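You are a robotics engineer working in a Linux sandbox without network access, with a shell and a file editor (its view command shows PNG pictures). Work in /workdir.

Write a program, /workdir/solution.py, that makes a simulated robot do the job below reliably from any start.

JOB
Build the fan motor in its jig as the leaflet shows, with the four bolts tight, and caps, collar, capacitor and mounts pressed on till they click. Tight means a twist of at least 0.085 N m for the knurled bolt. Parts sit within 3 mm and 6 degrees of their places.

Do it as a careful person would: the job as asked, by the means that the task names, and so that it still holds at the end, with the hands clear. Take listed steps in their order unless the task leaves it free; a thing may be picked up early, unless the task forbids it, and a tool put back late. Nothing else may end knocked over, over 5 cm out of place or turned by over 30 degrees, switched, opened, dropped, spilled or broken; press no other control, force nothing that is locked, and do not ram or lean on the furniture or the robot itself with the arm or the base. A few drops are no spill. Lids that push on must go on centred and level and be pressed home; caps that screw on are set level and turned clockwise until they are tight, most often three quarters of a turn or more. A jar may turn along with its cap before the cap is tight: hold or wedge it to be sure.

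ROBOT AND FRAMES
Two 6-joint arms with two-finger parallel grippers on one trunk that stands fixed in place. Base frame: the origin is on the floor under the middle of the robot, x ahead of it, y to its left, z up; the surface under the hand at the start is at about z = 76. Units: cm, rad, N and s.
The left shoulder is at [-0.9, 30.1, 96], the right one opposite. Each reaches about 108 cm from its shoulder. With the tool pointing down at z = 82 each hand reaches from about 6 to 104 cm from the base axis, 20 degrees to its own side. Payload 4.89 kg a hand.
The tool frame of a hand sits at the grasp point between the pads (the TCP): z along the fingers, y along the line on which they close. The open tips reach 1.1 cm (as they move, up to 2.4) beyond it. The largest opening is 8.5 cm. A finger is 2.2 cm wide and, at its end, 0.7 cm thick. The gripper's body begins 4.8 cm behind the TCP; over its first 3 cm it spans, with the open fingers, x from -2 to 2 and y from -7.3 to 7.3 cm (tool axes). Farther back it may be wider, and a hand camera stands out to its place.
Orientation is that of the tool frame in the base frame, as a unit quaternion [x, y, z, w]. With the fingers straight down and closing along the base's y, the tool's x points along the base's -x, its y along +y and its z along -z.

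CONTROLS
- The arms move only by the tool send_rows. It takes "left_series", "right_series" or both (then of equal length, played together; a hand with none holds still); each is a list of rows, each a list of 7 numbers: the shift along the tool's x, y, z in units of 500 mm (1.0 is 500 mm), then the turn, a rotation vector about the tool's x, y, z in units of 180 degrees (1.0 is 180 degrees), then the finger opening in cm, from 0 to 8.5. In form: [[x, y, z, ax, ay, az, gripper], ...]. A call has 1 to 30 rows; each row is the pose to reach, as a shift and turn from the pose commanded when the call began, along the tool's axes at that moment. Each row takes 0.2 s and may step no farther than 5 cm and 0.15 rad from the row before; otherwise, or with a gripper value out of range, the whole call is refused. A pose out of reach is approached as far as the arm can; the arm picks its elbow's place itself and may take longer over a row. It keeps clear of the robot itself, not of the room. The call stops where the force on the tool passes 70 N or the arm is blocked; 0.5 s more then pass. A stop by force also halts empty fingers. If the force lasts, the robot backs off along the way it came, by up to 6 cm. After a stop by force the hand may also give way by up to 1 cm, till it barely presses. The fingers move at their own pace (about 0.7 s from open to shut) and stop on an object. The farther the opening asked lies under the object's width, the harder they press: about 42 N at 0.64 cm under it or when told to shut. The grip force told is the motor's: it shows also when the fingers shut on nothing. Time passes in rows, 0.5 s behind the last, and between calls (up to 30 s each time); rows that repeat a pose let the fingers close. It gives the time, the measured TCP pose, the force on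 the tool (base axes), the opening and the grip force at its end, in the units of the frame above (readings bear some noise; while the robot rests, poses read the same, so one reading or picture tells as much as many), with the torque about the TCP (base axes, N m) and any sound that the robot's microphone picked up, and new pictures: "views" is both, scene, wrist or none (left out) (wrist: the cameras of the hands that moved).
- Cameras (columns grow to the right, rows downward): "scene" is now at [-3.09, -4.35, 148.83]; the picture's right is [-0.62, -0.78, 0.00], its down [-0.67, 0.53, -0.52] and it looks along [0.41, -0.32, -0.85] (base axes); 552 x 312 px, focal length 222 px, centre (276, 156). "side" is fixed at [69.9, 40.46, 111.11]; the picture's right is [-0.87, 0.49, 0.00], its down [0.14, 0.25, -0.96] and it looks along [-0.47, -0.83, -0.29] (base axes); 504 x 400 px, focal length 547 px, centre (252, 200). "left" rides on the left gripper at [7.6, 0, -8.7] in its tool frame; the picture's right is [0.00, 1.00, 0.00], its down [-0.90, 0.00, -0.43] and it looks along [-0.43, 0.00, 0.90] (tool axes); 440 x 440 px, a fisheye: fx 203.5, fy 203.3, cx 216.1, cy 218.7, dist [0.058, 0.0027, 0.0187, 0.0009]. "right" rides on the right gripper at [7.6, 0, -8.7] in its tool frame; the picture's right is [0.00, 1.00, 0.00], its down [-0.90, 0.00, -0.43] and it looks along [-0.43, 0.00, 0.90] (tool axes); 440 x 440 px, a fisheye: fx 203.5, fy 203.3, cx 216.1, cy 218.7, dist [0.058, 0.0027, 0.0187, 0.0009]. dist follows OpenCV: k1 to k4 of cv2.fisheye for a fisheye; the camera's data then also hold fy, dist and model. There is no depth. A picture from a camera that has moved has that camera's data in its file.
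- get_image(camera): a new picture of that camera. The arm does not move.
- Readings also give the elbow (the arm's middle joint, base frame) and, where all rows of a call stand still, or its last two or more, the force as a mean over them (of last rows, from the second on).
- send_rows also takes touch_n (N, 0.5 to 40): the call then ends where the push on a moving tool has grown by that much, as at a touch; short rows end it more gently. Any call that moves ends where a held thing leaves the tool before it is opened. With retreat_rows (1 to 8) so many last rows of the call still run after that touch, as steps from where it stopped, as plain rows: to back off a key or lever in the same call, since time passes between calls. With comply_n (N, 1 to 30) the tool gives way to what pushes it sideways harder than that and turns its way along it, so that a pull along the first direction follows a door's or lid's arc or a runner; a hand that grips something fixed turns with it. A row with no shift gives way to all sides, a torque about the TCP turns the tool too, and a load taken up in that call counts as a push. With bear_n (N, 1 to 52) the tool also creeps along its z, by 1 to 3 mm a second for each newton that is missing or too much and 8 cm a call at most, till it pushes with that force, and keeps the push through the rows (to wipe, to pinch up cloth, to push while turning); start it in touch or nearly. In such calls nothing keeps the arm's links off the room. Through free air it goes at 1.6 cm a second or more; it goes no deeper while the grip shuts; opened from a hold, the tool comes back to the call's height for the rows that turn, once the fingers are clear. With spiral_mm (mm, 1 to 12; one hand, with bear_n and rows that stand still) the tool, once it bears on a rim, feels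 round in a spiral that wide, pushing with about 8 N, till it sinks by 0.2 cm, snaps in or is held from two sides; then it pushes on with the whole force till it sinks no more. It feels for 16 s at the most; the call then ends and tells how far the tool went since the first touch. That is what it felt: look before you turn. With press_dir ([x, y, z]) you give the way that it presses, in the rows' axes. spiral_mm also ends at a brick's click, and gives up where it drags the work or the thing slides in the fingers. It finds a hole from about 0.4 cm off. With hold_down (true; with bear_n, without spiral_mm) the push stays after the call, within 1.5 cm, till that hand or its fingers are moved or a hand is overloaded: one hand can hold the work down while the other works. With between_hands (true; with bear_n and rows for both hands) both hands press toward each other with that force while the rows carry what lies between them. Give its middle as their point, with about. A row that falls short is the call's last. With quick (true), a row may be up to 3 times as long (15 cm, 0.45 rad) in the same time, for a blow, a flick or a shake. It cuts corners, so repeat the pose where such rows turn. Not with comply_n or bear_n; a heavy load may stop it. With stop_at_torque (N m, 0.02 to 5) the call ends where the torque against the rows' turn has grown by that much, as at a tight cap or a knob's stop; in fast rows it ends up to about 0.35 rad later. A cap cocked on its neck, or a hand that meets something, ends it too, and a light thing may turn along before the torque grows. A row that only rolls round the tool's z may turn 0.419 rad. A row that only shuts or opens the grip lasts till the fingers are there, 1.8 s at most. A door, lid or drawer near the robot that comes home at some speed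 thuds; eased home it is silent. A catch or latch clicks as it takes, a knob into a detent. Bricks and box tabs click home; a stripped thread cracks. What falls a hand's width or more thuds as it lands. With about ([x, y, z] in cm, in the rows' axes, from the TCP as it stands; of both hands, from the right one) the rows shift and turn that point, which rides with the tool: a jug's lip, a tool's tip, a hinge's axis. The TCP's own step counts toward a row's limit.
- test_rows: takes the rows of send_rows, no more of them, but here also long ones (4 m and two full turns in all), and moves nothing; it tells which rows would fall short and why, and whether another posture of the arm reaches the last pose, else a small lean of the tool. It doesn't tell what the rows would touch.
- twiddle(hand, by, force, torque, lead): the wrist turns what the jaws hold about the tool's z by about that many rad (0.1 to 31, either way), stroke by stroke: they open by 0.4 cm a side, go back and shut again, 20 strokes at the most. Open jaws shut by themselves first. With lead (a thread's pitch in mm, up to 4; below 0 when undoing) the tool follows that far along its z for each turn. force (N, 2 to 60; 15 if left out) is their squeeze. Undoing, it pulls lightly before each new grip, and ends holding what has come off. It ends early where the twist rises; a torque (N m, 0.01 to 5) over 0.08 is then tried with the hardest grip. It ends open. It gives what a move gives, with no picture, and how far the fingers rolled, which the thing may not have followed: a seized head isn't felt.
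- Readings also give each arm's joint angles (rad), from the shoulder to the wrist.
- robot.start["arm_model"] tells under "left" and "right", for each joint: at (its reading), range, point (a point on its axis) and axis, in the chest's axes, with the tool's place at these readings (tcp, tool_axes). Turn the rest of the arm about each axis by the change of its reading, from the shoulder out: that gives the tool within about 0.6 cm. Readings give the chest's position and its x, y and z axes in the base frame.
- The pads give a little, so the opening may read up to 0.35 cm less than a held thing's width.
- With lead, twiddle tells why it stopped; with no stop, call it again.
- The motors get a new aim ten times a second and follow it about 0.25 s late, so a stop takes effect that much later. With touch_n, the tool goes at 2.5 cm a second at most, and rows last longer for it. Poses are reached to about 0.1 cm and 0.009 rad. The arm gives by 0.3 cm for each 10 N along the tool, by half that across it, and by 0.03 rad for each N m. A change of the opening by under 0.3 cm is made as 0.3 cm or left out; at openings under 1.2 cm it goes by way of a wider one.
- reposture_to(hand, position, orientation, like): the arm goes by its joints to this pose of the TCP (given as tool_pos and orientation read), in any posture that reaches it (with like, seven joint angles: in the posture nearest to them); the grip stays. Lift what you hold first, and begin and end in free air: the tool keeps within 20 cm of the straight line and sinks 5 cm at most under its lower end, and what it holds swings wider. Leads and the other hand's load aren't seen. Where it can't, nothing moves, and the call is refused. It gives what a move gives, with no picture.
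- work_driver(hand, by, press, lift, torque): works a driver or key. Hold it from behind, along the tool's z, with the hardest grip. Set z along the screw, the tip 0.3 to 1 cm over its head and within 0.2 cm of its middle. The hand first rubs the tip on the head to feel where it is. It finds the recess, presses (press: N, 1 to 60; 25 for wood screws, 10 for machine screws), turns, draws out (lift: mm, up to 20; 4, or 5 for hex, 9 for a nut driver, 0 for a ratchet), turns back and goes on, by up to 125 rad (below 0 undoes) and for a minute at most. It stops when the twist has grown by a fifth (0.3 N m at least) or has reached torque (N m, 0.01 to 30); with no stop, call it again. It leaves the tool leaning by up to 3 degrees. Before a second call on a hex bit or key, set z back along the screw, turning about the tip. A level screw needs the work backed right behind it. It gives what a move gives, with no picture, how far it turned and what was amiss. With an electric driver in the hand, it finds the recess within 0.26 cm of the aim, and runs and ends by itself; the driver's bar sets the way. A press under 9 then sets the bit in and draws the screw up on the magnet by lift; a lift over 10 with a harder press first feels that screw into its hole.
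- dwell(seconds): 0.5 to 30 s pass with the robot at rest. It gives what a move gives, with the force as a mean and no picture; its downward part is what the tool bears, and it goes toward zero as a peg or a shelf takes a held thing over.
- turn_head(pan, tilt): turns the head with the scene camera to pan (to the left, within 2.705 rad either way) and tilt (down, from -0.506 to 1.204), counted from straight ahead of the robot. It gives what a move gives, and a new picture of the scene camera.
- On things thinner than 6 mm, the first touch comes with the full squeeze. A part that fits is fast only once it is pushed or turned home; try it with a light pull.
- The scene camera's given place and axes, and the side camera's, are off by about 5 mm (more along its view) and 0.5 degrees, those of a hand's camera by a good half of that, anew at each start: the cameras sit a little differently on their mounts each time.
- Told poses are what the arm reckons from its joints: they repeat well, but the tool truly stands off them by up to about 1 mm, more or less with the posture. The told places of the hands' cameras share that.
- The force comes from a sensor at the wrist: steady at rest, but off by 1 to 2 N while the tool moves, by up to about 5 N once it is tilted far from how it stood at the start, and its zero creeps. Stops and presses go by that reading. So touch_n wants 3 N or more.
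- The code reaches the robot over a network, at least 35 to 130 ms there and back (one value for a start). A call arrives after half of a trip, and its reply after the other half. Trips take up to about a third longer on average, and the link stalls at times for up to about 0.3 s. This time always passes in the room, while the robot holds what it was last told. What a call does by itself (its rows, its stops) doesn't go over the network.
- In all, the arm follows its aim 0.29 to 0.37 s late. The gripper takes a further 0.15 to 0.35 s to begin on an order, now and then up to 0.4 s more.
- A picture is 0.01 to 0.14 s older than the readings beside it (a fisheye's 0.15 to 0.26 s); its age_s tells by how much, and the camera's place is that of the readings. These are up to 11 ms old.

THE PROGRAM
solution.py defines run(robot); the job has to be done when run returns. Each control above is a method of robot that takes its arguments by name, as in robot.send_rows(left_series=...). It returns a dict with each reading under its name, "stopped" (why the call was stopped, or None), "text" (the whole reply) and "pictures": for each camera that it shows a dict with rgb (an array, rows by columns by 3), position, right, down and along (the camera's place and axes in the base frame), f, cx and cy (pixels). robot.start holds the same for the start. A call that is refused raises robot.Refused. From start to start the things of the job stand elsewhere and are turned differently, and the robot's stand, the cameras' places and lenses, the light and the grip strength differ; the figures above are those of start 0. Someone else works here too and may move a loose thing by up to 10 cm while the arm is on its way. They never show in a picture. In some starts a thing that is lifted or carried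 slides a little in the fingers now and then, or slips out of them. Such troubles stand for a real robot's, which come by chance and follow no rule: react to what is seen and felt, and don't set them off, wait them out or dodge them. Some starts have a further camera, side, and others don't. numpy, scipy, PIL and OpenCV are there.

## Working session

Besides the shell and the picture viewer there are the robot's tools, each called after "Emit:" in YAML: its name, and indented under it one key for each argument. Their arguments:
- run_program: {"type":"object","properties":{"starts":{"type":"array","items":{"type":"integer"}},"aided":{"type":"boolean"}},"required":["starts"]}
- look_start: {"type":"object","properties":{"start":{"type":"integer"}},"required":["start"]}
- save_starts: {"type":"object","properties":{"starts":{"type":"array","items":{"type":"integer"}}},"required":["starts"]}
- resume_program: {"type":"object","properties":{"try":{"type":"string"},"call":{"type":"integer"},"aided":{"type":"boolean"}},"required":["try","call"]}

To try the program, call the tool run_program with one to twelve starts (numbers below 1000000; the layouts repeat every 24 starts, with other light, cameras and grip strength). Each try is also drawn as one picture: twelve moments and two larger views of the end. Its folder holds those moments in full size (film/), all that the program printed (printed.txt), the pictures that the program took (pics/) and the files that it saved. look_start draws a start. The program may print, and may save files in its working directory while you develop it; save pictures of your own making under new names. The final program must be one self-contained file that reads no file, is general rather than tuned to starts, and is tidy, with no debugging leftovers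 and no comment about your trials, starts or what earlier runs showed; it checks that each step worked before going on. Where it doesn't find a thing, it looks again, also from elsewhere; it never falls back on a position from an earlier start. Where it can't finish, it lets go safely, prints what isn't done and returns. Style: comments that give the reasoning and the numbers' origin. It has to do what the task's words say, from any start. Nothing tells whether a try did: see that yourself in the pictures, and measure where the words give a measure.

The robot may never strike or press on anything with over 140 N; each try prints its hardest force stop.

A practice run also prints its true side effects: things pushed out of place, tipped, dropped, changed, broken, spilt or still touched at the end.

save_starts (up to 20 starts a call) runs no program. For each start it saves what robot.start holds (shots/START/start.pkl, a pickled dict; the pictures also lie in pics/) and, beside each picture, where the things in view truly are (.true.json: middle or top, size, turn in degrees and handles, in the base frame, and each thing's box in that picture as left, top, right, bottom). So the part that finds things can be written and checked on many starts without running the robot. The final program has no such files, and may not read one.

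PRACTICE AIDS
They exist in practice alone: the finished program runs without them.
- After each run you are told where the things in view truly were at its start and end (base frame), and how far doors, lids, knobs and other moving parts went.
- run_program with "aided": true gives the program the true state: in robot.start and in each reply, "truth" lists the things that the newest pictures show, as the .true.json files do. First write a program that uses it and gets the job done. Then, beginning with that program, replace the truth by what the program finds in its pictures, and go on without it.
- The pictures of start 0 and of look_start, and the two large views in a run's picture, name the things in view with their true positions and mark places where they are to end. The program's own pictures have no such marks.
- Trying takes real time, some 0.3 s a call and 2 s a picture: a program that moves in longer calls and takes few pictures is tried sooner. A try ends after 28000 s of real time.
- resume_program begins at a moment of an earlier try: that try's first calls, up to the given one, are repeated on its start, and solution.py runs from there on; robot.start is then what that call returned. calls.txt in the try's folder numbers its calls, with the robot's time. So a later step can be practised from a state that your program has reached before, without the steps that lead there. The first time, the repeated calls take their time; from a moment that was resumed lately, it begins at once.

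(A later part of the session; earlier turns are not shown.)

```bash
cd /workdir && cat src/80_job*
```

```text
# --------------------------------------------------------------------------------------------------
# The job
# --------------------------------------------------------------------------------------------------

TOUCH = 4            # just over what the force sensor is off by while the tool moves
HEIGHT_PLAY = 0.15   # half of what the job allows; fingertips tell heights to about 0.05
BOLT_TORQUE = 0.085  # N m
TORQUE_NOISE = 0.012


class Job(Bench):
    """Handles the parts."""

    def stance(self, hand, point, opening, slides=(0,)):
        """The freest upright pose with the fingertips at the point, or slid along their edges."""
        lean, spin, slide = grid(np.r_[0:0.3:0.02], np.arange(24) * np.pi / 12, slides).T
        axes = turn(np.cross(hand.outward(point), UP), lean) @ turn(UP, spin) @ DOWNWARD
        positions = point + slide[:, None] * axes[..., 0] - tip_depth(opening) * axes[..., 2]
        # The tool yields outward under a load, so it had better stand inward of the point.
        cost = (10 * lean + 5 * np.abs(axes[:, 2, 0]) + np.abs(slide)
                + 0.3 * slide * (axes[..., 0] @ hand.outward(point)))
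        cost[~hand.reaches(positions, axes) | ~hand.reaches(positions + 5 * UP, axes)] = np.inf
        if np.isinf(cost.min()):
            raise Trouble('the jig is out of reach')
        positions, axes, cost = (a[cost < cost.min() + 1] for a in (positions, axes, cost))
        room = hand.clearance(positions + UP, axes, opening, self.solids(), enough=0.8)
        roll = hand.posture(positions, axes)[:, 5]
        best = np.argmin(cost + 3 * (0.8 - room) ** 2 + 0.02 * effort(hand, positions, axes)
                         + 0.3 * np.maximum(np.abs(roll) - 1.5, 0))
        return positions[best], axes[best]

    def feel(self, point, opening, rise, slides=(0,)):
        """Comes down on the point from so far above it. Returns how much higher the tips touch."""
        hand = self.hands[0]
        position, axes = self.stance(hand, point, opening, slides)
        self.go(hand, position + rise * UP, axes, opening)
        hand.line(position - 0.6 * UP, step=0.3, touch=TOUCH)
        return hand.tips()[2] - point[2]

    def settle_in(self):
        """Finds the bench and the parts, and calibrates the hands at the jig."""
        views = [self.find_frame()]
        main, helper = self.hands
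        self.hands = [main]
        views += self.overviews(STATIONS)
        self.calibrate(main, views)
        self.take_stock(views)
        views = self.measure_jig(main)
        excess = self.feel(BOSS_TOP * UP, 1.8, 1.5)
        main.shift(3 * UP)
        if abs(excess) > 0.3:
            raise Trouble('the rear bracket is not felt where it is seen')
        adjust(main, views, np.zeros((len(views), 3)), main.origin[2] + excess)
        helper.origin, helper.axes = main.origin, main.axes
        # Close to one shoulder, all is within that arm's reach and the other would meet it.
        if length((main.origin - SHOULDER * main.mirror)[:2]) > 60:
            try:
                self.measure_jig(helper)
                self.hands.append(helper)
            except Trouble as trouble:
                print(f'Going on without the {helper.name} hand: {trouble}.')

    # Picking and placing

    def ways_to_rest(self, kind, solids):
        """The goals at which a part can wait to be taken anew, the handiest first."""
        spots = free_spots(self.hands[0], kind, solids)
        taken = [holder_of(part) for part in self.loose or []]
        goals = [seated(seat) for seat in HOLDERS if seat.kind is kind and seat not in taken]
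        if kind not in (ROTOR, BOLT):
            goals.append(standing(kind, spots))
        return goals + [lying(self.hands[0], kind, spots)] * kind.is_round

    def best_move(self, part, first_goal=None):
        """A move to the first goal, or else to a place where the part is easier to take."""
        solids = self.solids(but=part)
        goals = self.ways_to_rest(part.kind, solids)
        for goal in [first_goal] * bool(first_goal) + goals:
            best = None
            for hand in self.hands:   # the helper is only called if it does clearly better
                bound = best.cost - 0.6 if best else COST_MAX
                if bound > 0:
                    best = plan(hand, part, goal, solids, goal is goals[-1], bound,
                                0.4 * self.failures) or best
            if best:
                return best
        return None

    def pick(self, move, part, views):
        """Takes the part, after a last look from just above it."""
        hand, kind = move.hand, part.kind
        position, axes = tool_pose(move.held, move.start)
        way = unit(UP - axes[2, 1] * axes[:, 1])   # upward, along the pads
        rise = rise_over(part, position, axes, move.width)
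        self.go(hand, position + rise * way, axes, move.opening)
        view = hand.picture()
        seen = refine(part, [view], 0.6, count=150)
        if refine(part, [view], 0.1, count=40).score < max(0.55 * part.score, seen.score - 0.15):
            raise Trouble(f'the {kind.name} has moved')
        correction = refine(part, views + [view, view], 0.1, count=40).centre - part.centre
        hand.line(position + correction + (rise - 1.0) * way)
        flat = kind.height < 0.3 and not holder_of(part)   # the tips then have to touch the bench
        hand.line(position + correction - 0.3 * flat * UP, step=0.4, rest=2, touch=TOUCH)
        miss = (hand.pose()[0] - position - correction) @ axes
        if length(miss) > 0.3:
            hand.shift(rise * way)
            raise Trouble(f'the fingers met something on their way to the {kind.name}')
        width = hand.grip(move.width - kind.squeeze)
        if not hand.grips(move.width):
            hand.grip(move.opening)
            hand.shift(rise * way)
            raise Trouble(f'the fingers shut to {width:.2f} cm on the {kind.name}')
        # The pads centre the part between them; along them it stays where it was.
        hand.held = Part(kind, move.held.foot - miss * [1, 0, 1], move.held.axes)
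        self.loose.remove(part)
        hand.shift(lift_of(holder_of(part)) * UP, step=1.0)

    def lower(self, hand, position, seat):
        """Lowers the held part until it bears, and feels for the hole if that is on a rim.

        Returns how far the tool has stayed over the position."""
        kind, axes, lift = hand.held.kind, hand.aimed_pose()[1], lift_of(seat)
        step = 0.12 if kind is WASHER else 0.25
        aim = position - (0.2 if seat else 0.05) * UP
        for attempt in range(5):
            hand.line(aim, step=step, touch=TOUCH)
            off = hand.pose()[0] - position
            short, astray = off[2], length(off[:2]) > 0.6
            if short < (seat.caught - seat.home if seat else 0.9) and not astray:
                return short
            if not seat or astray or short > lift - 0.4 or attempt == 4:
                break
            if kind is WASHER:
                # It tilts in the fingers under a steady load, so it is only dabbed on: first
                # along the pads, the way that it may have slid, then across them.
                aim = position - 0.2 * UP + 0.2 * axes @ (X, -X, Y, -Y)[attempt]
                hand.line(aim + (short + 0.6) * UP, step=0.3)
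            else:
                hand.bear(10, spiral_mm=(0, 3, 4, 4)[attempt])
                hand.relax()
                aim[:2] = hand.pose()[0][:2]
        hand.line(hand.pose()[0] + max(lift - short, 1) * UP, step=1.0)
        raise Trouble(f'the {kind.name} does not go down to its place')

    def place(self, move):
        """Carries the held part to its goal and lets it go. Returns how much too high that was."""
        hand, seat, kind = move.hand, move.seat, move.end.kind
        position, axes = tool_pose(hand.held, move.end)
        self.go(hand, position + lift_of(seat) * UP, axes)
        if not hand.grips(move.width):
            raise Trouble(f'the {kind.name} has slipped')
        short = self.lower(hand, position, seat)
        if seat and seat.fit == 'tight' and short > 1:   # onto the shaft, as far as the grip holds
            hand.push(position + (short - 0.6) * UP, 12)
            hand.relax()
        hand.held = None
        hand.grip(move.opening)
        top = max(move.end.foot[2] + short + kind.height, seat.mouth if seat else kind.width)
        hand.shift((top + 1.5 - hand.tips()[2]) * UP, step=1.5)
        return short

    def set_aside(self, move):
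        self.place(move)
        end = move.end
        if end.axes[2, 2] > 0.3 and not move.seat:   # it has righted itself
            end = resting(end.kind, end.centre * [1, 1, 0], tilt_to(end.axes[:, 2]).T @ end.axes)
        self.loose.append(end)

    def put_down(self, move):
        """Sets the part aside that a hand still holds after a move went wrong."""
        hand, held, solids = move.hand, move.hand.held, self.solids()
        for goal in self.ways_to_rest(held.kind, solids):
            hand.grip(hand.asked_opening)
            if not hand.grips(hand.opening()):
                hand.held = self.loose = None   # it has dropped, and may lie anywhere
                return
            options = Options(hand, -held.foot[None] @ held.axes, held.axes.T[None], move.width, goal)
            columns, costs = options.cheapest(np.array([0]), np.array([COST_MAX]), move.opening, solids)
            if np.isfinite(costs[0]):
                move.end, move.seat = options.parts[columns[0]], goal.seat
                try:
                    return self.set_aside(move)
                except Trouble as trouble:
                    print(f'Not set aside there: {trouble}.')
                    if not hand.held:
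                        self.loose = None
                        return
        # Failing all that, it is lowered onto a free spot as it hangs.
        axes = hand.aimed_pose()[1]
        spot = free_spots(hand, held.kind, solids)[0] - axes @ held.centre
        self.go(hand, spot + (held.kind.height / 2 + 3) * UP, axes)
        hand.line(spot, step=0.4, touch=TOUCH)
        hand.held = self.loose = None
        hand.grip(move.opening)
        hand.shift((held.kind.height + 2) * UP)

    def drag_out(self, part):
        """Draws a part out of a corner, with the shut fingertips pressed lightly on its top."""
        hand, ways = self.hands[0], heading(np.arange(16) * np.pi / 8)
        solids = [solid for solid in self.solids(but=part) if solid not in (BOARD, TABLE)]
        way = ways[np.argmax(sum(gaps(part.body + reach * ways[:, None], 0.0, solids)
                                 for reach in (0.5, 1.5, 3)))]
        top = np.append(part.body[:2], part.solids()[0].corners()[:, 2].max())
        if abs(self.feel(top + 0.3 * way, 0, 3)) < 0.4:
            hand.shift(-0.15 * UP)
            hand.shift(3 * way, step=0.3, touch=15)
        self.withdraw(top[2] + 3)
        self.loose = None

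    # Pressing and screwing

    def withdraw(self, height):
        """Takes the fingertips off what they press, up to the height."""
        hand = self.hands[0]
        if hand.force()[2] > TOUCH:
            hand.relax()
        if hand.opening() > hand.asked_opening + 0.15:   # wedged apart, they would pull it out
            hand.grip(hand.opening() + 0.6)
        hand.shift((height - hand.tips()[2]) * UP, step=1.5)

    def drive_down(self, seat, short):
        """Pushes a sleeve down that drags on the shaft, which takes about 25 N.

        It jams unless it is pushed evenly from both sides, on a ledge that is only 0.35 wide."""
        hand, top, clear = self.hands[0], seat.top(), SHAFT_TOP + 1.5
        # Parted fingertips would curl in and catch on the shaft's end, so shut ones go first.
        if top[2] + short > SHAFT_TOP:
            excess = self.feel(SHAFT_TOP * UP, 0, SLEEVE.height + 0.5)
            hand.push(hand.pose()[0] - (excess + 0.1) * UP, 45)
            self.withdraw(clear)
            short = SHAFT_TOP - top[2]
        # The shaft's end has about as much play as a look at it is off by, so the first try
        # splits the difference and later ones go by the one or the other.
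        seen = refine(Part(SLEEVE, (seat.home + short) * UP, np.eye(3)), [hand.picture()], 0.2)
        trust = (0.5, 1, 0)[self.failures % 3]
        self.feel(top + trust * seen.foot * [1, 1, 0], seat.tips, SHAFT_TOP + 0.6 - top[2])
        hand.push(hand.pose()[0] + top - hand.tips(), 45)
        self.withdraw(clear)

    def press_home(self, seat, short):
        """Pushes the part home with the fingertips. Returns how far its top is felt too high."""
        hand, top = self.hands[0], seat.top()
        on_shaft = seat.fit == 'tight' and seat.mouth > top[2]
        if on_shaft and short > 1:
            self.drive_down(seat, short)
        rise = max(short, seat.mouth - top[2]) + 0.8
        slides = (-0.6, -0.3, 0, 0.3, 0.6) if seat.kind is MOUNT else (0,)
        excess = self.feel(top, seat.tips, rise, slides)
        forces = {'loose': [10, 20], 'thread': []}.get(seat.fit, [20, 30, 40, 50, 52])
        fast = seat.fit != 'click' and seat is not STEPS[0]
        while forces and -2 * HEIGHT_PLAY < excess < (1 if on_shaft else np.inf):
            # The rear sleeve may stick askew, and the rotor with it; 40 N set it square.
            fast |= forces[0] > 40 if seat.fit == 'tight' else any(h.heard_click for h in self.hands)
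            if fast and excess < 0.6 * HEIGHT_PLAY:
                break
            hand.bear(forces[0])
            before, excess = excess, hand.tips()[2] - top[2]
            if before - excess < 0.15:
                forces.pop(0)
        self.withdraw(top[2] + rise + 0.5)
        return excess

    def screw_in(self, hand, position, opening):
        """Turns the head between the fingers, stroke by stroke. Returns the twist that it takes."""
        twist = 0.0
        for _ in range(12):   # the thread takes about six turns
            # A light grip runs the bolt down; the hand sinks with it, 0.7 mm a turn.
            hand.roll_back(position, 2 * ROLL_MAX - hand.roll_left(), opening, BOLT.width - 0.6)
            if not hand.roll(2 * ROLL_MAX, sink=0.04, stop_at_torque=0.055):
                continue
            # The hardest grip tightens it in short steps. The pads slip on the knurl before the
            # thread comes to harm, so the twist that counts is that of the highest readings.
            hand.roll_back(position, max(3 - hand.roll_left(), 0), opening, 0.0)
            readings = [0.0]
            while len(readings) < 18 and twist < BOLT_TORQUE + 3 * TORQUE_NOISE:
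                hand.roll(0.15)
                readings.append(hand.reading('ft_torque')[2])
                twist = np.mean(sorted(readings)[-2:])
                if len(readings) > 3 and twist < 0.04:
                    break
            if twist > BOLT_TORQUE + TORQUE_NOISE:
                break
        return twist

    def tighten(self, seat):
        """Screws a bolt in by its knurled head. Returns the twist that it has taken."""
        hand, opening = self.hands[0], BOLT.width + 0.8
        # The pads take the head's upper part, so that the fingers' links pass over the shaft.
        position, axes = self.stance(hand, np.array([*seat.at, 9.2]), opening)
        self.go(hand, position + 2 * UP, axes, opening)
        try:
            blocked = hand.line(position, step=0.4, rest=2, touch=TOUCH)
            return 0.0 if blocked else self.screw_in(hand, position, opening)
        finally:   # by a bolt that is still held, the hand would lift the motor out of the jig
            hand.grip(opening)
            hand.shift(2.5 * UP)

    # The steps

    def confirm(self, part):
        found, views = self.examine(part)
        if not found:
            self.loose = None
            raise Trouble(f'the {part.kind.name} is no longer where it was seen')
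        if not self.failures:
            self.check_stock(views)
        return found, views

    def bring(self, seat, patience):
        """Moves a part for the seat: onto it if it can, else to where it is easier to take.

        Returns how far over its home it was let go, or None if it is not there yet."""
        if not any(part.kind is seat.kind for part in self.loose or []):
            self.take_stock()
        parts = [part for part in self.loose if part.kind is seat.kind]
        if not parts:
            self.failures += 2
            self.refuted.clear()
            raise Trouble(f'the {seat.kind.name} is not to be seen')
        # Of two alike, the one nearer the jig goes first: the growing motor will hem it in.
        part, views = self.confirm(min(parts, key=lambda part: length(part.centre)))
        lean_max = LEAN_MAX if seat.kind is BOLT or not patience else 0.3
        move = self.best_move(part, None if part.leaning else seated(seat, lean_max))
        wanted = part
        near = {other: other.distance(part.centre) - other.kind.height for other in self.loose
                if other is not part}
        for neighbour in sorted(near, key=near.get):
            if not move and near[neighbour] < 5:   # it may be what hems the part in
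                part, views = self.confirm(neighbour)
                move = self.best_move(part)
        if not move:
            self.drag_out(wanted)
            raise Trouble(f'the fingers cannot get at the {seat.kind.name}')
        try:
            self.pick(move, part, views)
            for hand in self.hands:
                hand.heard_click = False
            return self.place(move) if move.seat is seat else self.set_aside(move)
        except Trouble:
            if move.hand.held:
                self.put_down(move)
            raise

    def do_step(self, seat):
        """Brings a part to the seat and makes it fast, trying again where that fails."""
        name, short, self.failures = seat.kind.name, None, 0
        for hand in self.hands:
            hand.barred.clear()
        for attempt in range(20):
            try:
                if short is None:
                    short = self.bring(seat, patience=attempt < 4)
                    continue
                tight = seat.fit != 'thread' or self.tighten(seat) > BOLT_TORQUE + TORQUE_NOISE
                short = self.press_home(seat, short)
                play = min(HEIGHT_PLAY, seat.kind.height / 2)
                if short < -play or (short > play and seat.fit == 'loose' and self.failures):
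                    short = self.loose = None
                    raise Trouble(f'the {name} is not felt in its place')
                if not tight or short > play:
                    raise Trouble(f'the {name} is loose or too high ({short:.2f} cm)')
                return
            except Trouble as trouble:
                self.failures += 1
                if self.failures > 8 or any(hand.held for hand in self.hands):
                    raise
                if self.failures % 3 == 0 and short is None:
                    self.loose = None
                print(f'Trying again: {trouble}.')
        raise Trouble(f'the {name} could not be brought to its place')

    def build(self):
        self.settle_in()
        while self.steps:
            self.do_step(self.steps[0])
            self.fitted.append(self.steps.pop(0).part())

    def leave(self):
        """Takes the hands clear. What one of them still holds is first lowered until it bears."""
        for hand in self.unparked:
            if hand.held:
                hand.shift(-30 * UP, step=0.4, touch=TOUCH)
                hand.held = None
                hand.grip(hand.opening() + 1)
            hand.shift(2 * UP)
            hand.park(self.solids())


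def run(robot):
    job = Job(robot)
    for stage in (job.build, job.leave):
        try:
            stage()
        except Exception as trouble:   # whatever it was, the hands still have to let go and leave
            print(f'Stopped: {trouble}.')
    undone = ', '.join(seat.kind.name for seat in job.steps)
    print(f'Not fitted: {undone}.' if undone else 'The fan motor is built.')
```

```bash
cd /workdir && cat src/45_parts.py src/55_seats.py
```

```text
# --------------------------------------------------------------------------------------------------
# The parts
# --------------------------------------------------------------------------------------------------

@dataclass(eq=False)
class Kind:
    """A sort of part. Its frame has the origin in the middle of its foot and z along its axis."""
    name: str
    width: float
    height: float
    outline: np.ndarray
    patches: list            # (paint, samples), a sample being a place and a normal on the surface
    solids: list             # the heaviest first
    holds: list              # (width, from, to): the stretches of its side that the pads may take
    squeeze: float = 1.0     # the fingers are asked to shut this far under the width
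    is_round: bool = True
    reversible: bool = False  # both ends look alike
    also_shows: tuple = ()   # further paints by which it may catch the eye


def patch(radius, z, facing=1):
    return rim(radius, z, facing)[:, [0, 3]]


def flank(radius, zs, angles=(-0.9, -0.45, 0, 0.45, 0.9)):
    """Surface samples on the side of a cylinder that faces the camera."""
    return np.array([(radius * out + z * UP, out) for out in heading(angles) for z in zs])


def ring(name, paint, radius, height, bore, recess=None, squeeze=1.0):
    """A plain ring, or a cap if its underside has a recess of that radius."""
    holes = [rim(bore, height, hole=True), rim(recess or bore, 0, -1, hole=True)]
    if recess:
        holes.append(rim(bore, height - 0.2, -1, hole=True))
    middle = (radius + bore) / 2
    surface = [patch(middle, height), patch(middle, 0, -1),
               flank(radius, np.linspace(0.25, 0.75, int(2 * height) + 1) * height)]
    return Kind(name, 2 * radius, height, np.vstack([drum(radius, 0, height)] + holes),
                [(paint, np.vstack(surface))], [post(0, 0, radius, 0, height)],
                [(2 * radius, min(0, height - 0.45), height)], squeeze, reversible=not recess)


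def plate(z, facing=1):
    """The square face, with its four bolt holes, that stator and front bracket share."""
    return np.vstack([square((-3.1, 3.1), (-3.1, 3.1), z, facing, 0.6)]
                     + [rim(0.28, z, facing, at, hole=True)[::2] for at in BOLT_HOLES])


SLEEVE = ring('sleeve bearing', 'bronze', 0.75, 1.4, 0.42)
FELT = ring('felt ring', 'cream', 1.25, 0.6, 0.79, squeeze=0.55)
BLACK_CAP = ring('black cap', 'black', 1.64, 1.05, 0.65, recess=1.35)
BRASS_CAP = ring('brass cap', 'brass', 1.64, 1.05, 0.65, recess=1.35)
SPACER = ring('nylon spacer', 'white', 0.75, 1.0, 0.42)
WASHER = ring('fibre washer', 'red', 0.95, 0.2, 0.42, squeeze=0.4)
COLLAR = ring('collar', 'green', 1.1, 0.9, 0.41)
MOUNT = ring('rubber mount', 'black', 0.8, 1.2, 0.33, squeeze=0.6)
CAPACITOR = Kind(
    'capacitor', 2.4, 4.4, np.vstack([drum(1.2, 0, 4.4), rim(0.95, 4.4, hole=True)]),
    [('white', np.vstack([flank(1.2, (0.4, 1.6, 2.8, 4.0)), patch(0.6, 0, -1)])),
     ('black', patch(0.5, 4.4))], [post(0, 0, 1.2, 0, 4.4)], [(2.4, 0, 4.4)])
BOLT = Kind(
    'bolt', 1.36, 6.1, np.vstack([drum(0.68, 4.6, 6.1), drum(0.2, 0, 4.4, ends=())]),
    [('steel', np.vstack([patch(0.35, 6.1), patch(0.45, 4.6, -1)[::2],
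                          flank(0.68, (4.75, 5.0, 5.7, 5.95), (-0.45, 0, 0.45)),
                          flank(0.2, np.arange(0.2, 4.5, 0.6), (0,))]))],
    [post(0, 0, 0.68, 4.6, 6.1), post(0, 0, 0.2, 0, 4.6)], [(1.36, 4.6, 6.1), (0.4, 0, 4.2)],
    also_shows=('white',))
BOLT_HEAD = replace(BOLT, outline=drum(0.68, 4.6, 6.1), patches=[('steel', patch(0.35, 6.1))])
ROTOR = Kind(
    'rotor', 3.4, 12.7,
    np.vstack([drum(1.7, 3.85, 5.85, ends=()), rim(1.58, 6.15), rim(1.58, 3.55, -1),
               drum(0.4, 0.1, 2.6, ends=(-1,)), drum(0.4, 6.6, 12.6, ends=(1,))]),
    [('steel', np.vstack([patch(1.1, 6.15), patch(1.1, 3.55, -1), flank(0.4, (8, 10, 12), (0,))])),
     ('black', flank(1.7, (4.4, 5.3)))],
    [post(0, 0, 1.7, 3.55, 6.15), post(0, 0, 0.4, 0, 12.7)], [(0.8, 6.6, 12.3), (3.4, 3.85, 5.85)],
    also_shows=('black', 'white'))
STATOR = Kind(
    'stator', 6.2, 3.4,
    np.vstack([plate(2.7), rim(2.7, 3.2, hole=True), rim(1.87, 3.35, hole=True)]),
    [('copper', patch(2.3, 3.4)),
     ('steel', np.array([((*at, 2.7), UP) for corner in BOLT_HOLES / 2.45
                         for at in (corner * (2.85, 1.85), corner * (1.85, 2.85))]))],
    [box((-3.1, 3.1), (-3.1, 3.1), (0.7, 2.7)), post(0, 0, 2.75, 0, 3.4)], [(6.2, 0.7, 2.7)],
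    is_round=False)
FRONT_BRACKET = Kind(
    'front bracket', 6.2, 3.1,
    np.vstack([plate(2.5), rim(1.64, 3.1), rim(0.8, 3.1, hole=True)]
              + [square(sorted((1.9 * x, 3.0 * x)), sorted((3.1 * y, 3.42 * y)), 2.4, spacing=0.3)
                 for x, y in grid((-1, 1), (-1, 1))]),
    [('steel', np.vstack([patch(2.6, 2.5), patch(1.25, 3.1)[::2],
                          [((*at, 2.4), UP) for at in grid((-2.7, -2.2, 2.2, 2.7), (-3.27, 3.27))]]))],
    [box((-3.1, 3.1), (-3.1, 3.1), (2.1, 2.5)), post(0, 0, 1.65, 2.5, 3.1)]
    + [box((1.9 * x, 3.0 * x), (1.9 * y, 3.42 * y), (0, 2.5)) for x, y in grid((-1, 1), (-1, 1))],
    [(6.2, 1.4, 2.5)], is_round=False)


@dataclass(eq=False)
class Part:
    kind: Kind
    foot: np.ndarray
    axes: np.ndarray
    score: float = 0.0       # how well the pictures bear this pose out

    @property
    def centre(self):
        return self.foot + self.axes[:, 2] * self.kind.height / 2

    @property
    def body(self):
        """The middle of its heaviest piece."""
        return self.foot + self.axes @ self.kind.solids[0].centre

    @property
    def upright(self):
        return self.axes[2, 2] > 0.9995

    @property
    def leaning(self):
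        """Neither standing nor lying, so that only the pictures tell its tilt."""
        return (abs(self.axes[2, 2]) < 0.9995
                and abs(self.axes[2, 2] - lying_axes(self.kind)[2, 2]) > 1e-6)

    def solids(self):
        return [solid.placed(self.foot, self.axes) for solid in self.kind.solids]

    def turned(self, angle):
        """The part after a turn about the upright through its heaviest piece."""
        spin = turn(UP, angle)
        return Part(self.kind, self.body + spin @ (self.foot - self.body), spin @ self.axes)

    def distance(self, points):
        return np.min([solid.distance(points) for solid in self.solids()], 0)


def resemblance(kind, views, feet, axes, coarseness=0.0):
    """How well each pose explains the views, from 0 to about 1.5.

    It adds the contrast along the edges and the paint on the faces, less that paint round about."""
    total = weight = 0.0
    for view in views:
        if kind.is_round:
            side = unit(np.cross(axes[..., 2], view.position - feet))
            axes = np.stack([np.cross(side, axes[..., 2]), side, axes[..., 2]], -1)
        pixels, normals, faces = trace(view, kind.outline, feet, axes)
        seen = (faces > 0) * sample(view.free(), pixels)
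        edges = np.sum(seen * contrast(view, pixels, (0.8 + 1.2 * coarseness) * normals), 1)
        border = seen * (faces == 1)
        spill = np.sum(border * sample(view.likeness(kind.patches[0][0]), pixels + 2.5 * normals), 1)
        painted = area = 0.0
        for paint, surface in kind.patches:
            places = feet[:, None] + surface[:, 0] @ axes.transpose(0, 2, 1)
            facing = np.sum(unit(view.position - places) * (surface[:, 1] @ axes.transpose(0, 2, 1)), -1)
            spots = view.project(places)
            shown = np.maximum(facing - 0.1, 0) * sample(view.free(), spots)
            painted += np.sum(shown * sample(view.likeness(paint), spots), 1)
            area += shown.sum(1)
        share = seen.sum(1) / np.maximum((faces > 0).sum(1), 1)
        total += share * (edges / (seen.sum(1) + 1)
                          + 0.7 * (painted / (area + 0.3) - spill / (border.sum(1) + 1)))
        weight += share
    return total / np.maximum(weight, 0.5 * len(views))


def unsupported(kind, feet, axes, solids):
    """How far each pose clearly sinks into the solids, or hovers over them."""
    corners = np.vstack([solid.corners() for solid in kind.solids])
    gap = gaps(feet[:, None] + corners @ axes.transpose(0, 2, 1), 0.0, solids, 1.0)
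    return np.clip(np.abs(gap) - 0.05 - 0.03 * kind.width, 0, 0.5)


def refine(part, views, shift, spin=0.0, tilt=0.0, supports=(), count=300):
    """The best pose near the part's. If it may tilt, it has to touch each group of supports."""
    kind = part.kind
    shown = BOLT_HEAD if kind is BOLT and part.upright else kind   # the rest is in a hole

    def poses(trials):
        axes = turn(UP, trials[:, 5]) @ turn(trials[:, 3:] * [1, 1, 0]) @ part.axes
        return part.body + trials[:, :3] - axes @ kind.solids[0].centre, axes

    def score(trials, coarseness):
        feet, axes = poses(trials)
        return (resemblance(shown, views, feet, axes, coarseness)
                - 0.3 * sum(unsupported(kind, feet, axes, solids) for solids in supports))

    spread = np.array([shift, shift, shift * (tilt > 0), tilt, tilt, spin])
    trials = np.vstack([np.zeros(6), RANDOM.uniform(-1, 1, (count, 6)) * spread])
    best, found = climb(score, trials, np.minimum(0.3 * spread, 0.3), 12 if tilt else 7)
    feet, axes = poses(best[None])
    return Part(kind, feet[0], axes[0], found)


def lying_axes(kind):
    return turn(Y, np.pi / 2)


def resting(kind, place, axes):
    """The part with its body over the place and its lowest point at the place's height."""
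    foot = place - axes @ kind.solids[0].centre
    lowest = min(solid.placed(foot, axes).corners()[:, 2].min() for solid in kind.solids)
    return Part(kind, foot + (place[2] - lowest) * UP, axes)


def locate(kind, views, place, solids, reach=0.8):
    """The pose near the place that explains the views best: standing, lying or leaning."""
    def best_of(parts):
        return max(parts, key=lambda part: part.score)

    size = max(kind.width, kind.height)
    around = grid((-1, 0, 1), (-1, 0, 1), (0,))
    found = []
    for at in grid(place[:1], place[1:2], np.unique(ground(place + (reach + 0.3) * around, solids))):
        if not kind.is_round:   # a square's outline fits nearly as well after a quarter turn
            part = refine(resting(kind, at, np.eye(3)), views, reach, np.pi / 2, count=900)
            found += [part, refine(part.turned(np.pi / 2), views, 0.1, 0.05, count=20)]
            continue
        part = refine(resting(kind, at, lying_axes(kind)), views, reach + 0.1 * kind.height, np.pi,
                      count=int(300 + 200 * kind.height))
        for angle in (0, np.pi)[:2 - kind.reversible]:   # and a lying part's after a half turn
            found.append(refine(part.turned(angle), views, 0.1 * size, 0.15, count=int(40 * size)))
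        if kind is not BOLT:
            found.append(refine(resting(kind, at, np.eye(3)), views, reach, count=150))
        if kind is not ROTOR and not kind.reversible:   # after a fall it may stand on its head
            found.append(refine(resting(kind, at, DOWNWARD), views, reach, count=150))
    for part in found:   # of two poses that fit alike, the plainer one is likelier
        part.score -= (0.025 * (1 - part.axes[2, 2])
                       + 0.5 * unsupported(kind, part.foot[None], part.axes[None], solids)[0])
    best = best_of(found)
    spread = best.centre + (0.6 * size + 0.3) * np.vstack([unit(around), around / 2])
    levels = ground(spread, solids)
    if np.ptp(levels) > 0:   # it may stand on the lowest of them and lean on something higher
        floor = [solid for solid in solids if solid.top < levels.min() + 0.01]
        supports = floor, [solid for solid in solids if solid not in floor]
        tries = [refine(best, views, 0.3, 0.1, 0.3, supports)]
        if kind.is_round and kind.height < 2 * kind.width:
            upright = Part(kind, best.centre + (0.2 - kind.height / 2) * UP, np.eye(3))
            tries.append(refine(upright, views, reach, 0, 1.0, supports, count=2000))
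        leaning = best_of(tries)
        # The more freedom a fit has, the better it has to be, above all for a slight tilt.
        off = length(np.cross(leaning.axes[:, 2], best.axes[:, 2])) * size
        leaning.score -= 0.04 + 0.07 * max(1 - off, 0)
        if leaning.score > best.score and off > 0.3:
            best = leaning
    return best


def sightings(kind, paint, views, solids, shunned, count):
    """The places where a blot of the paint and of the kind's size stands out, the best first."""
    step = 0.25
    xs, ys = np.arange(-21, 32, step), np.arange(-40, 48, step)
    plan = grid(xs, ys, (0,)).reshape(len(xs), len(ys), 3)
    taken = ground(plan, shunned) > TABLE_Z
    plan[..., 2] = ground(plan, solids)
    best = np.zeros(taken.shape)
    for height in {0.8 * min(kind.height, 7.7), 0.8 * min(kind.width, kind.height)}:
        total, weight = 0.0, 0.3
        for view in views:
            pixels = view.project(plan + height * UP)
            sight = unit(view.position - plan - height * UP)
            # A line of sight that goes on past the bench's edge meets the grey floor.
            beyond = plan[..., 0] - sight[..., 0] / sight[..., 2] * height < -20.5
            trust = sample(view.free(), pixels) * sight[..., 2] ** 4 * np.where(beyond, 0.3, 1)
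            total += trust * sample(view.likeness(paint), pixels)
            weight += trust
        inner, outer = (cv2.GaussianBlur(total / weight, None, share * kind.width / step)
                        for share in (0.3, 0.7))
        best = np.maximum(best, np.where(taken, 0, inner - outer))
    peaks = (best == cv2.dilate(best, np.ones((9, 9)))) & (best > max(0.2 * best.max(), 0.01))
    return plan[peaks][np.argsort(-best[peaks])[:count]]


def visibility(view, place, solids, margin=0.1):
    """1 if the view shows the place well, less if the solids or the gripper hide it."""
    ray = np.linspace(place, view.position, 60)[4:]
    hidden = gaps(ray[None], 0.0, solids)[0] < margin
    shown = sample(view.free(), view.project(place + grid((-1, 1), (-1, 1), (0,)))).mean()
    return shown ** 2 * (0.3 if hidden else 1)


def clear_views(views, place, solids, count=3):
    """The views that show the place largest, and unhidden."""
    merits = np.array([visibility(view, place, solids) / length(view.position - place)
                       for view in views])
    return [views[i] for i in np.argsort(-merits)[:count] if merits[i] >= 0.5 * merits.max()]
# --------------------------------------------------------------------------------------------------
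# The leaflet
# --------------------------------------------------------------------------------------------------

@dataclass(eq=False)
class Seat:
    """A place that guides a part. The heights are those of the part's foot."""
    kind: Kind
    at: tuple
    home: float
    mouth: float          # here the part first meets the pin or the hole
    caught: float         # from here on down it is guided, and may be let go
    tips: float = 0.0     # the opening with which the fingertips bear on its top
    fit: str = 'loose'    # 'loose', 'tight', 'click' or 'thread'

    def part(self):
        return Part(self.kind, np.array([*self.at, self.home]), np.eye(3))

    def top(self):
        return np.array([*self.at, self.home + self.kind.height])


AXIS, SHAFT_TOP = (0, 0), 13.1
# Step 1, the rear bracket, already lies in the jig.
STEPS = [
    Seat(SLEEVE, AXIS, 2.0, BOSS_TOP, 2.5, 0, 'tight'),
    Seat(FELT, AXIS, 2.6, 3.4, 3.3, 1.8),
    Seat(BLACK_CAP, AXIS, 2.6, 3.4, 3.0, 1.3, 'click'),
    Seat(STATOR, AXIS, 3.5, 4.8, 3.8, 4.0),
    Seat(ROTOR, AXIS, 0.4, 6.9, 2.5, 0),
    Seat(SPACER, AXIS, 6.5, SHAFT_TOP, 12.3, 1.0),
    Seat(WASHER, AXIS, 7.5, SHAFT_TOP, 12.3, 1.2),
    Seat(FRONT_BRACKET, AXIS, 5.7, SHAFT_TOP, 5.95, 2.0),
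    Seat(SLEEVE, AXIS, 8.2, SHAFT_TOP, 12.9, 1.05, 'tight'),
    *[Seat(BOLT, BOLT_HOLES[i], 3.6, 8.2, 4.4, 0, 'thread') for i in (0, 3, 1, 2)],   # crosswise
    Seat(FELT, AXIS, 8.8, SHAFT_TOP, 9.5, 1.8),
    Seat(BRASS_CAP, AXIS, 8.8, SHAFT_TOP, 9.25, 1.5, 'click'),
    Seat(COLLAR, AXIS, 9.9, SHAFT_TOP, 12.4, 1.2, 'click'),
    Seat(CAPACITOR, CUP, 2.0, CUP_TOP, 2.9, 0, 'click'),
    *[Seat(MOUNT, at, 2.1, STUD_TOP, 2.7, 0, 'click') for at in STUDS],
]
# Where the parts are kept that cannot stand by themselves or be taken from a flat top.
HOLDERS = ([Seat(FELT, at, PEG_SHOULDER, 1.4, 1.2) for at in FELT_PEGS]
           + [Seat(WASHER, at, PEG_SHOULDER, 1.3, 1.1) for at in WASHER_PEGS]
           + [Seat(BOLT, at, 0.1, 4.7, 3.0) for at in RACK_HOLES]
           + [Seat(ROTOR, STAND.centre[:2], 0.1, STAND.top, 1.8)])


def holder_of(part):
    """The seat in which the part sits, or None."""
    for seat in HOLDERS + STEPS:
        if (seat.kind is part.kind and length(part.foot[:2] - seat.at) < 0.6
                and seat.home - 0.3 < part.foot[2] < seat.mouth + 0.3):
            return seat
    return None


DOUBTFUL = 0.7   # resemblance: the bare bench scores about 0.2, a part 0.9 to 1.4


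def is_sure(part):
    """Bare steel mirrors what is round it, so it scores less than a painted part."""
    if holder_of(part):
        return part.score > DOUBTFUL + 0.05
    return part.score > (0.88 if part.kind.patches[0][0] == 'steel' else 1.0)


def census(kinds, views, solids, shunned, known, refuted):
    """Finds a part for each entry of kinds, clear of the known ones, as far as the views show."""
    found = []

    def is_new(place):
        return all(part.distance(place + np.outer((0, 1.4), UP)).min() > 0.3
                   for part in known + found)

    def candidates(kind):
        for part in (seat.part() for seat in HOLDERS if seat.kind is kind):
            yield refine(part, clear_views(views, part.body + UP, solids), 0.15, count=30)
        for paint in (kind.patches[0][0], *kind.also_shows):
            for place in sightings(kind, paint, views, solids, shunned, kinds.count(kind) + 6):
                if is_new(place + 0.7 * UP):
                    yield locate(kind, clear_views(views, place + 0.7 * UP, solids), place, solids)

    def missing(kind):
        return kinds.count(kind) > sum(part.kind is kind for part in found)

    # Large parts go first, as a small outline may fit somewhere on them.
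    for kind in sorted(set(kinds), key=lambda kind: (-kind.width * kind.height ** 0.3, kind.name)):
        doubtful = []
        for part in candidates(kind):
            if any(other.kind is kind and length(other.body - part.body) < 1 for other in refuted):
                part.score -= 0.25
            if is_sure(part) and is_new(part.body):
                found.append(part)
            elif part.score > DOUBTFUL:
                doubtful.append(part)
            if not missing(kind):
                break
        for part in sorted(doubtful, key=lambda part: -part.score):
            if missing(kind) and is_new(part.body):
                found.append(part)
    return found
```

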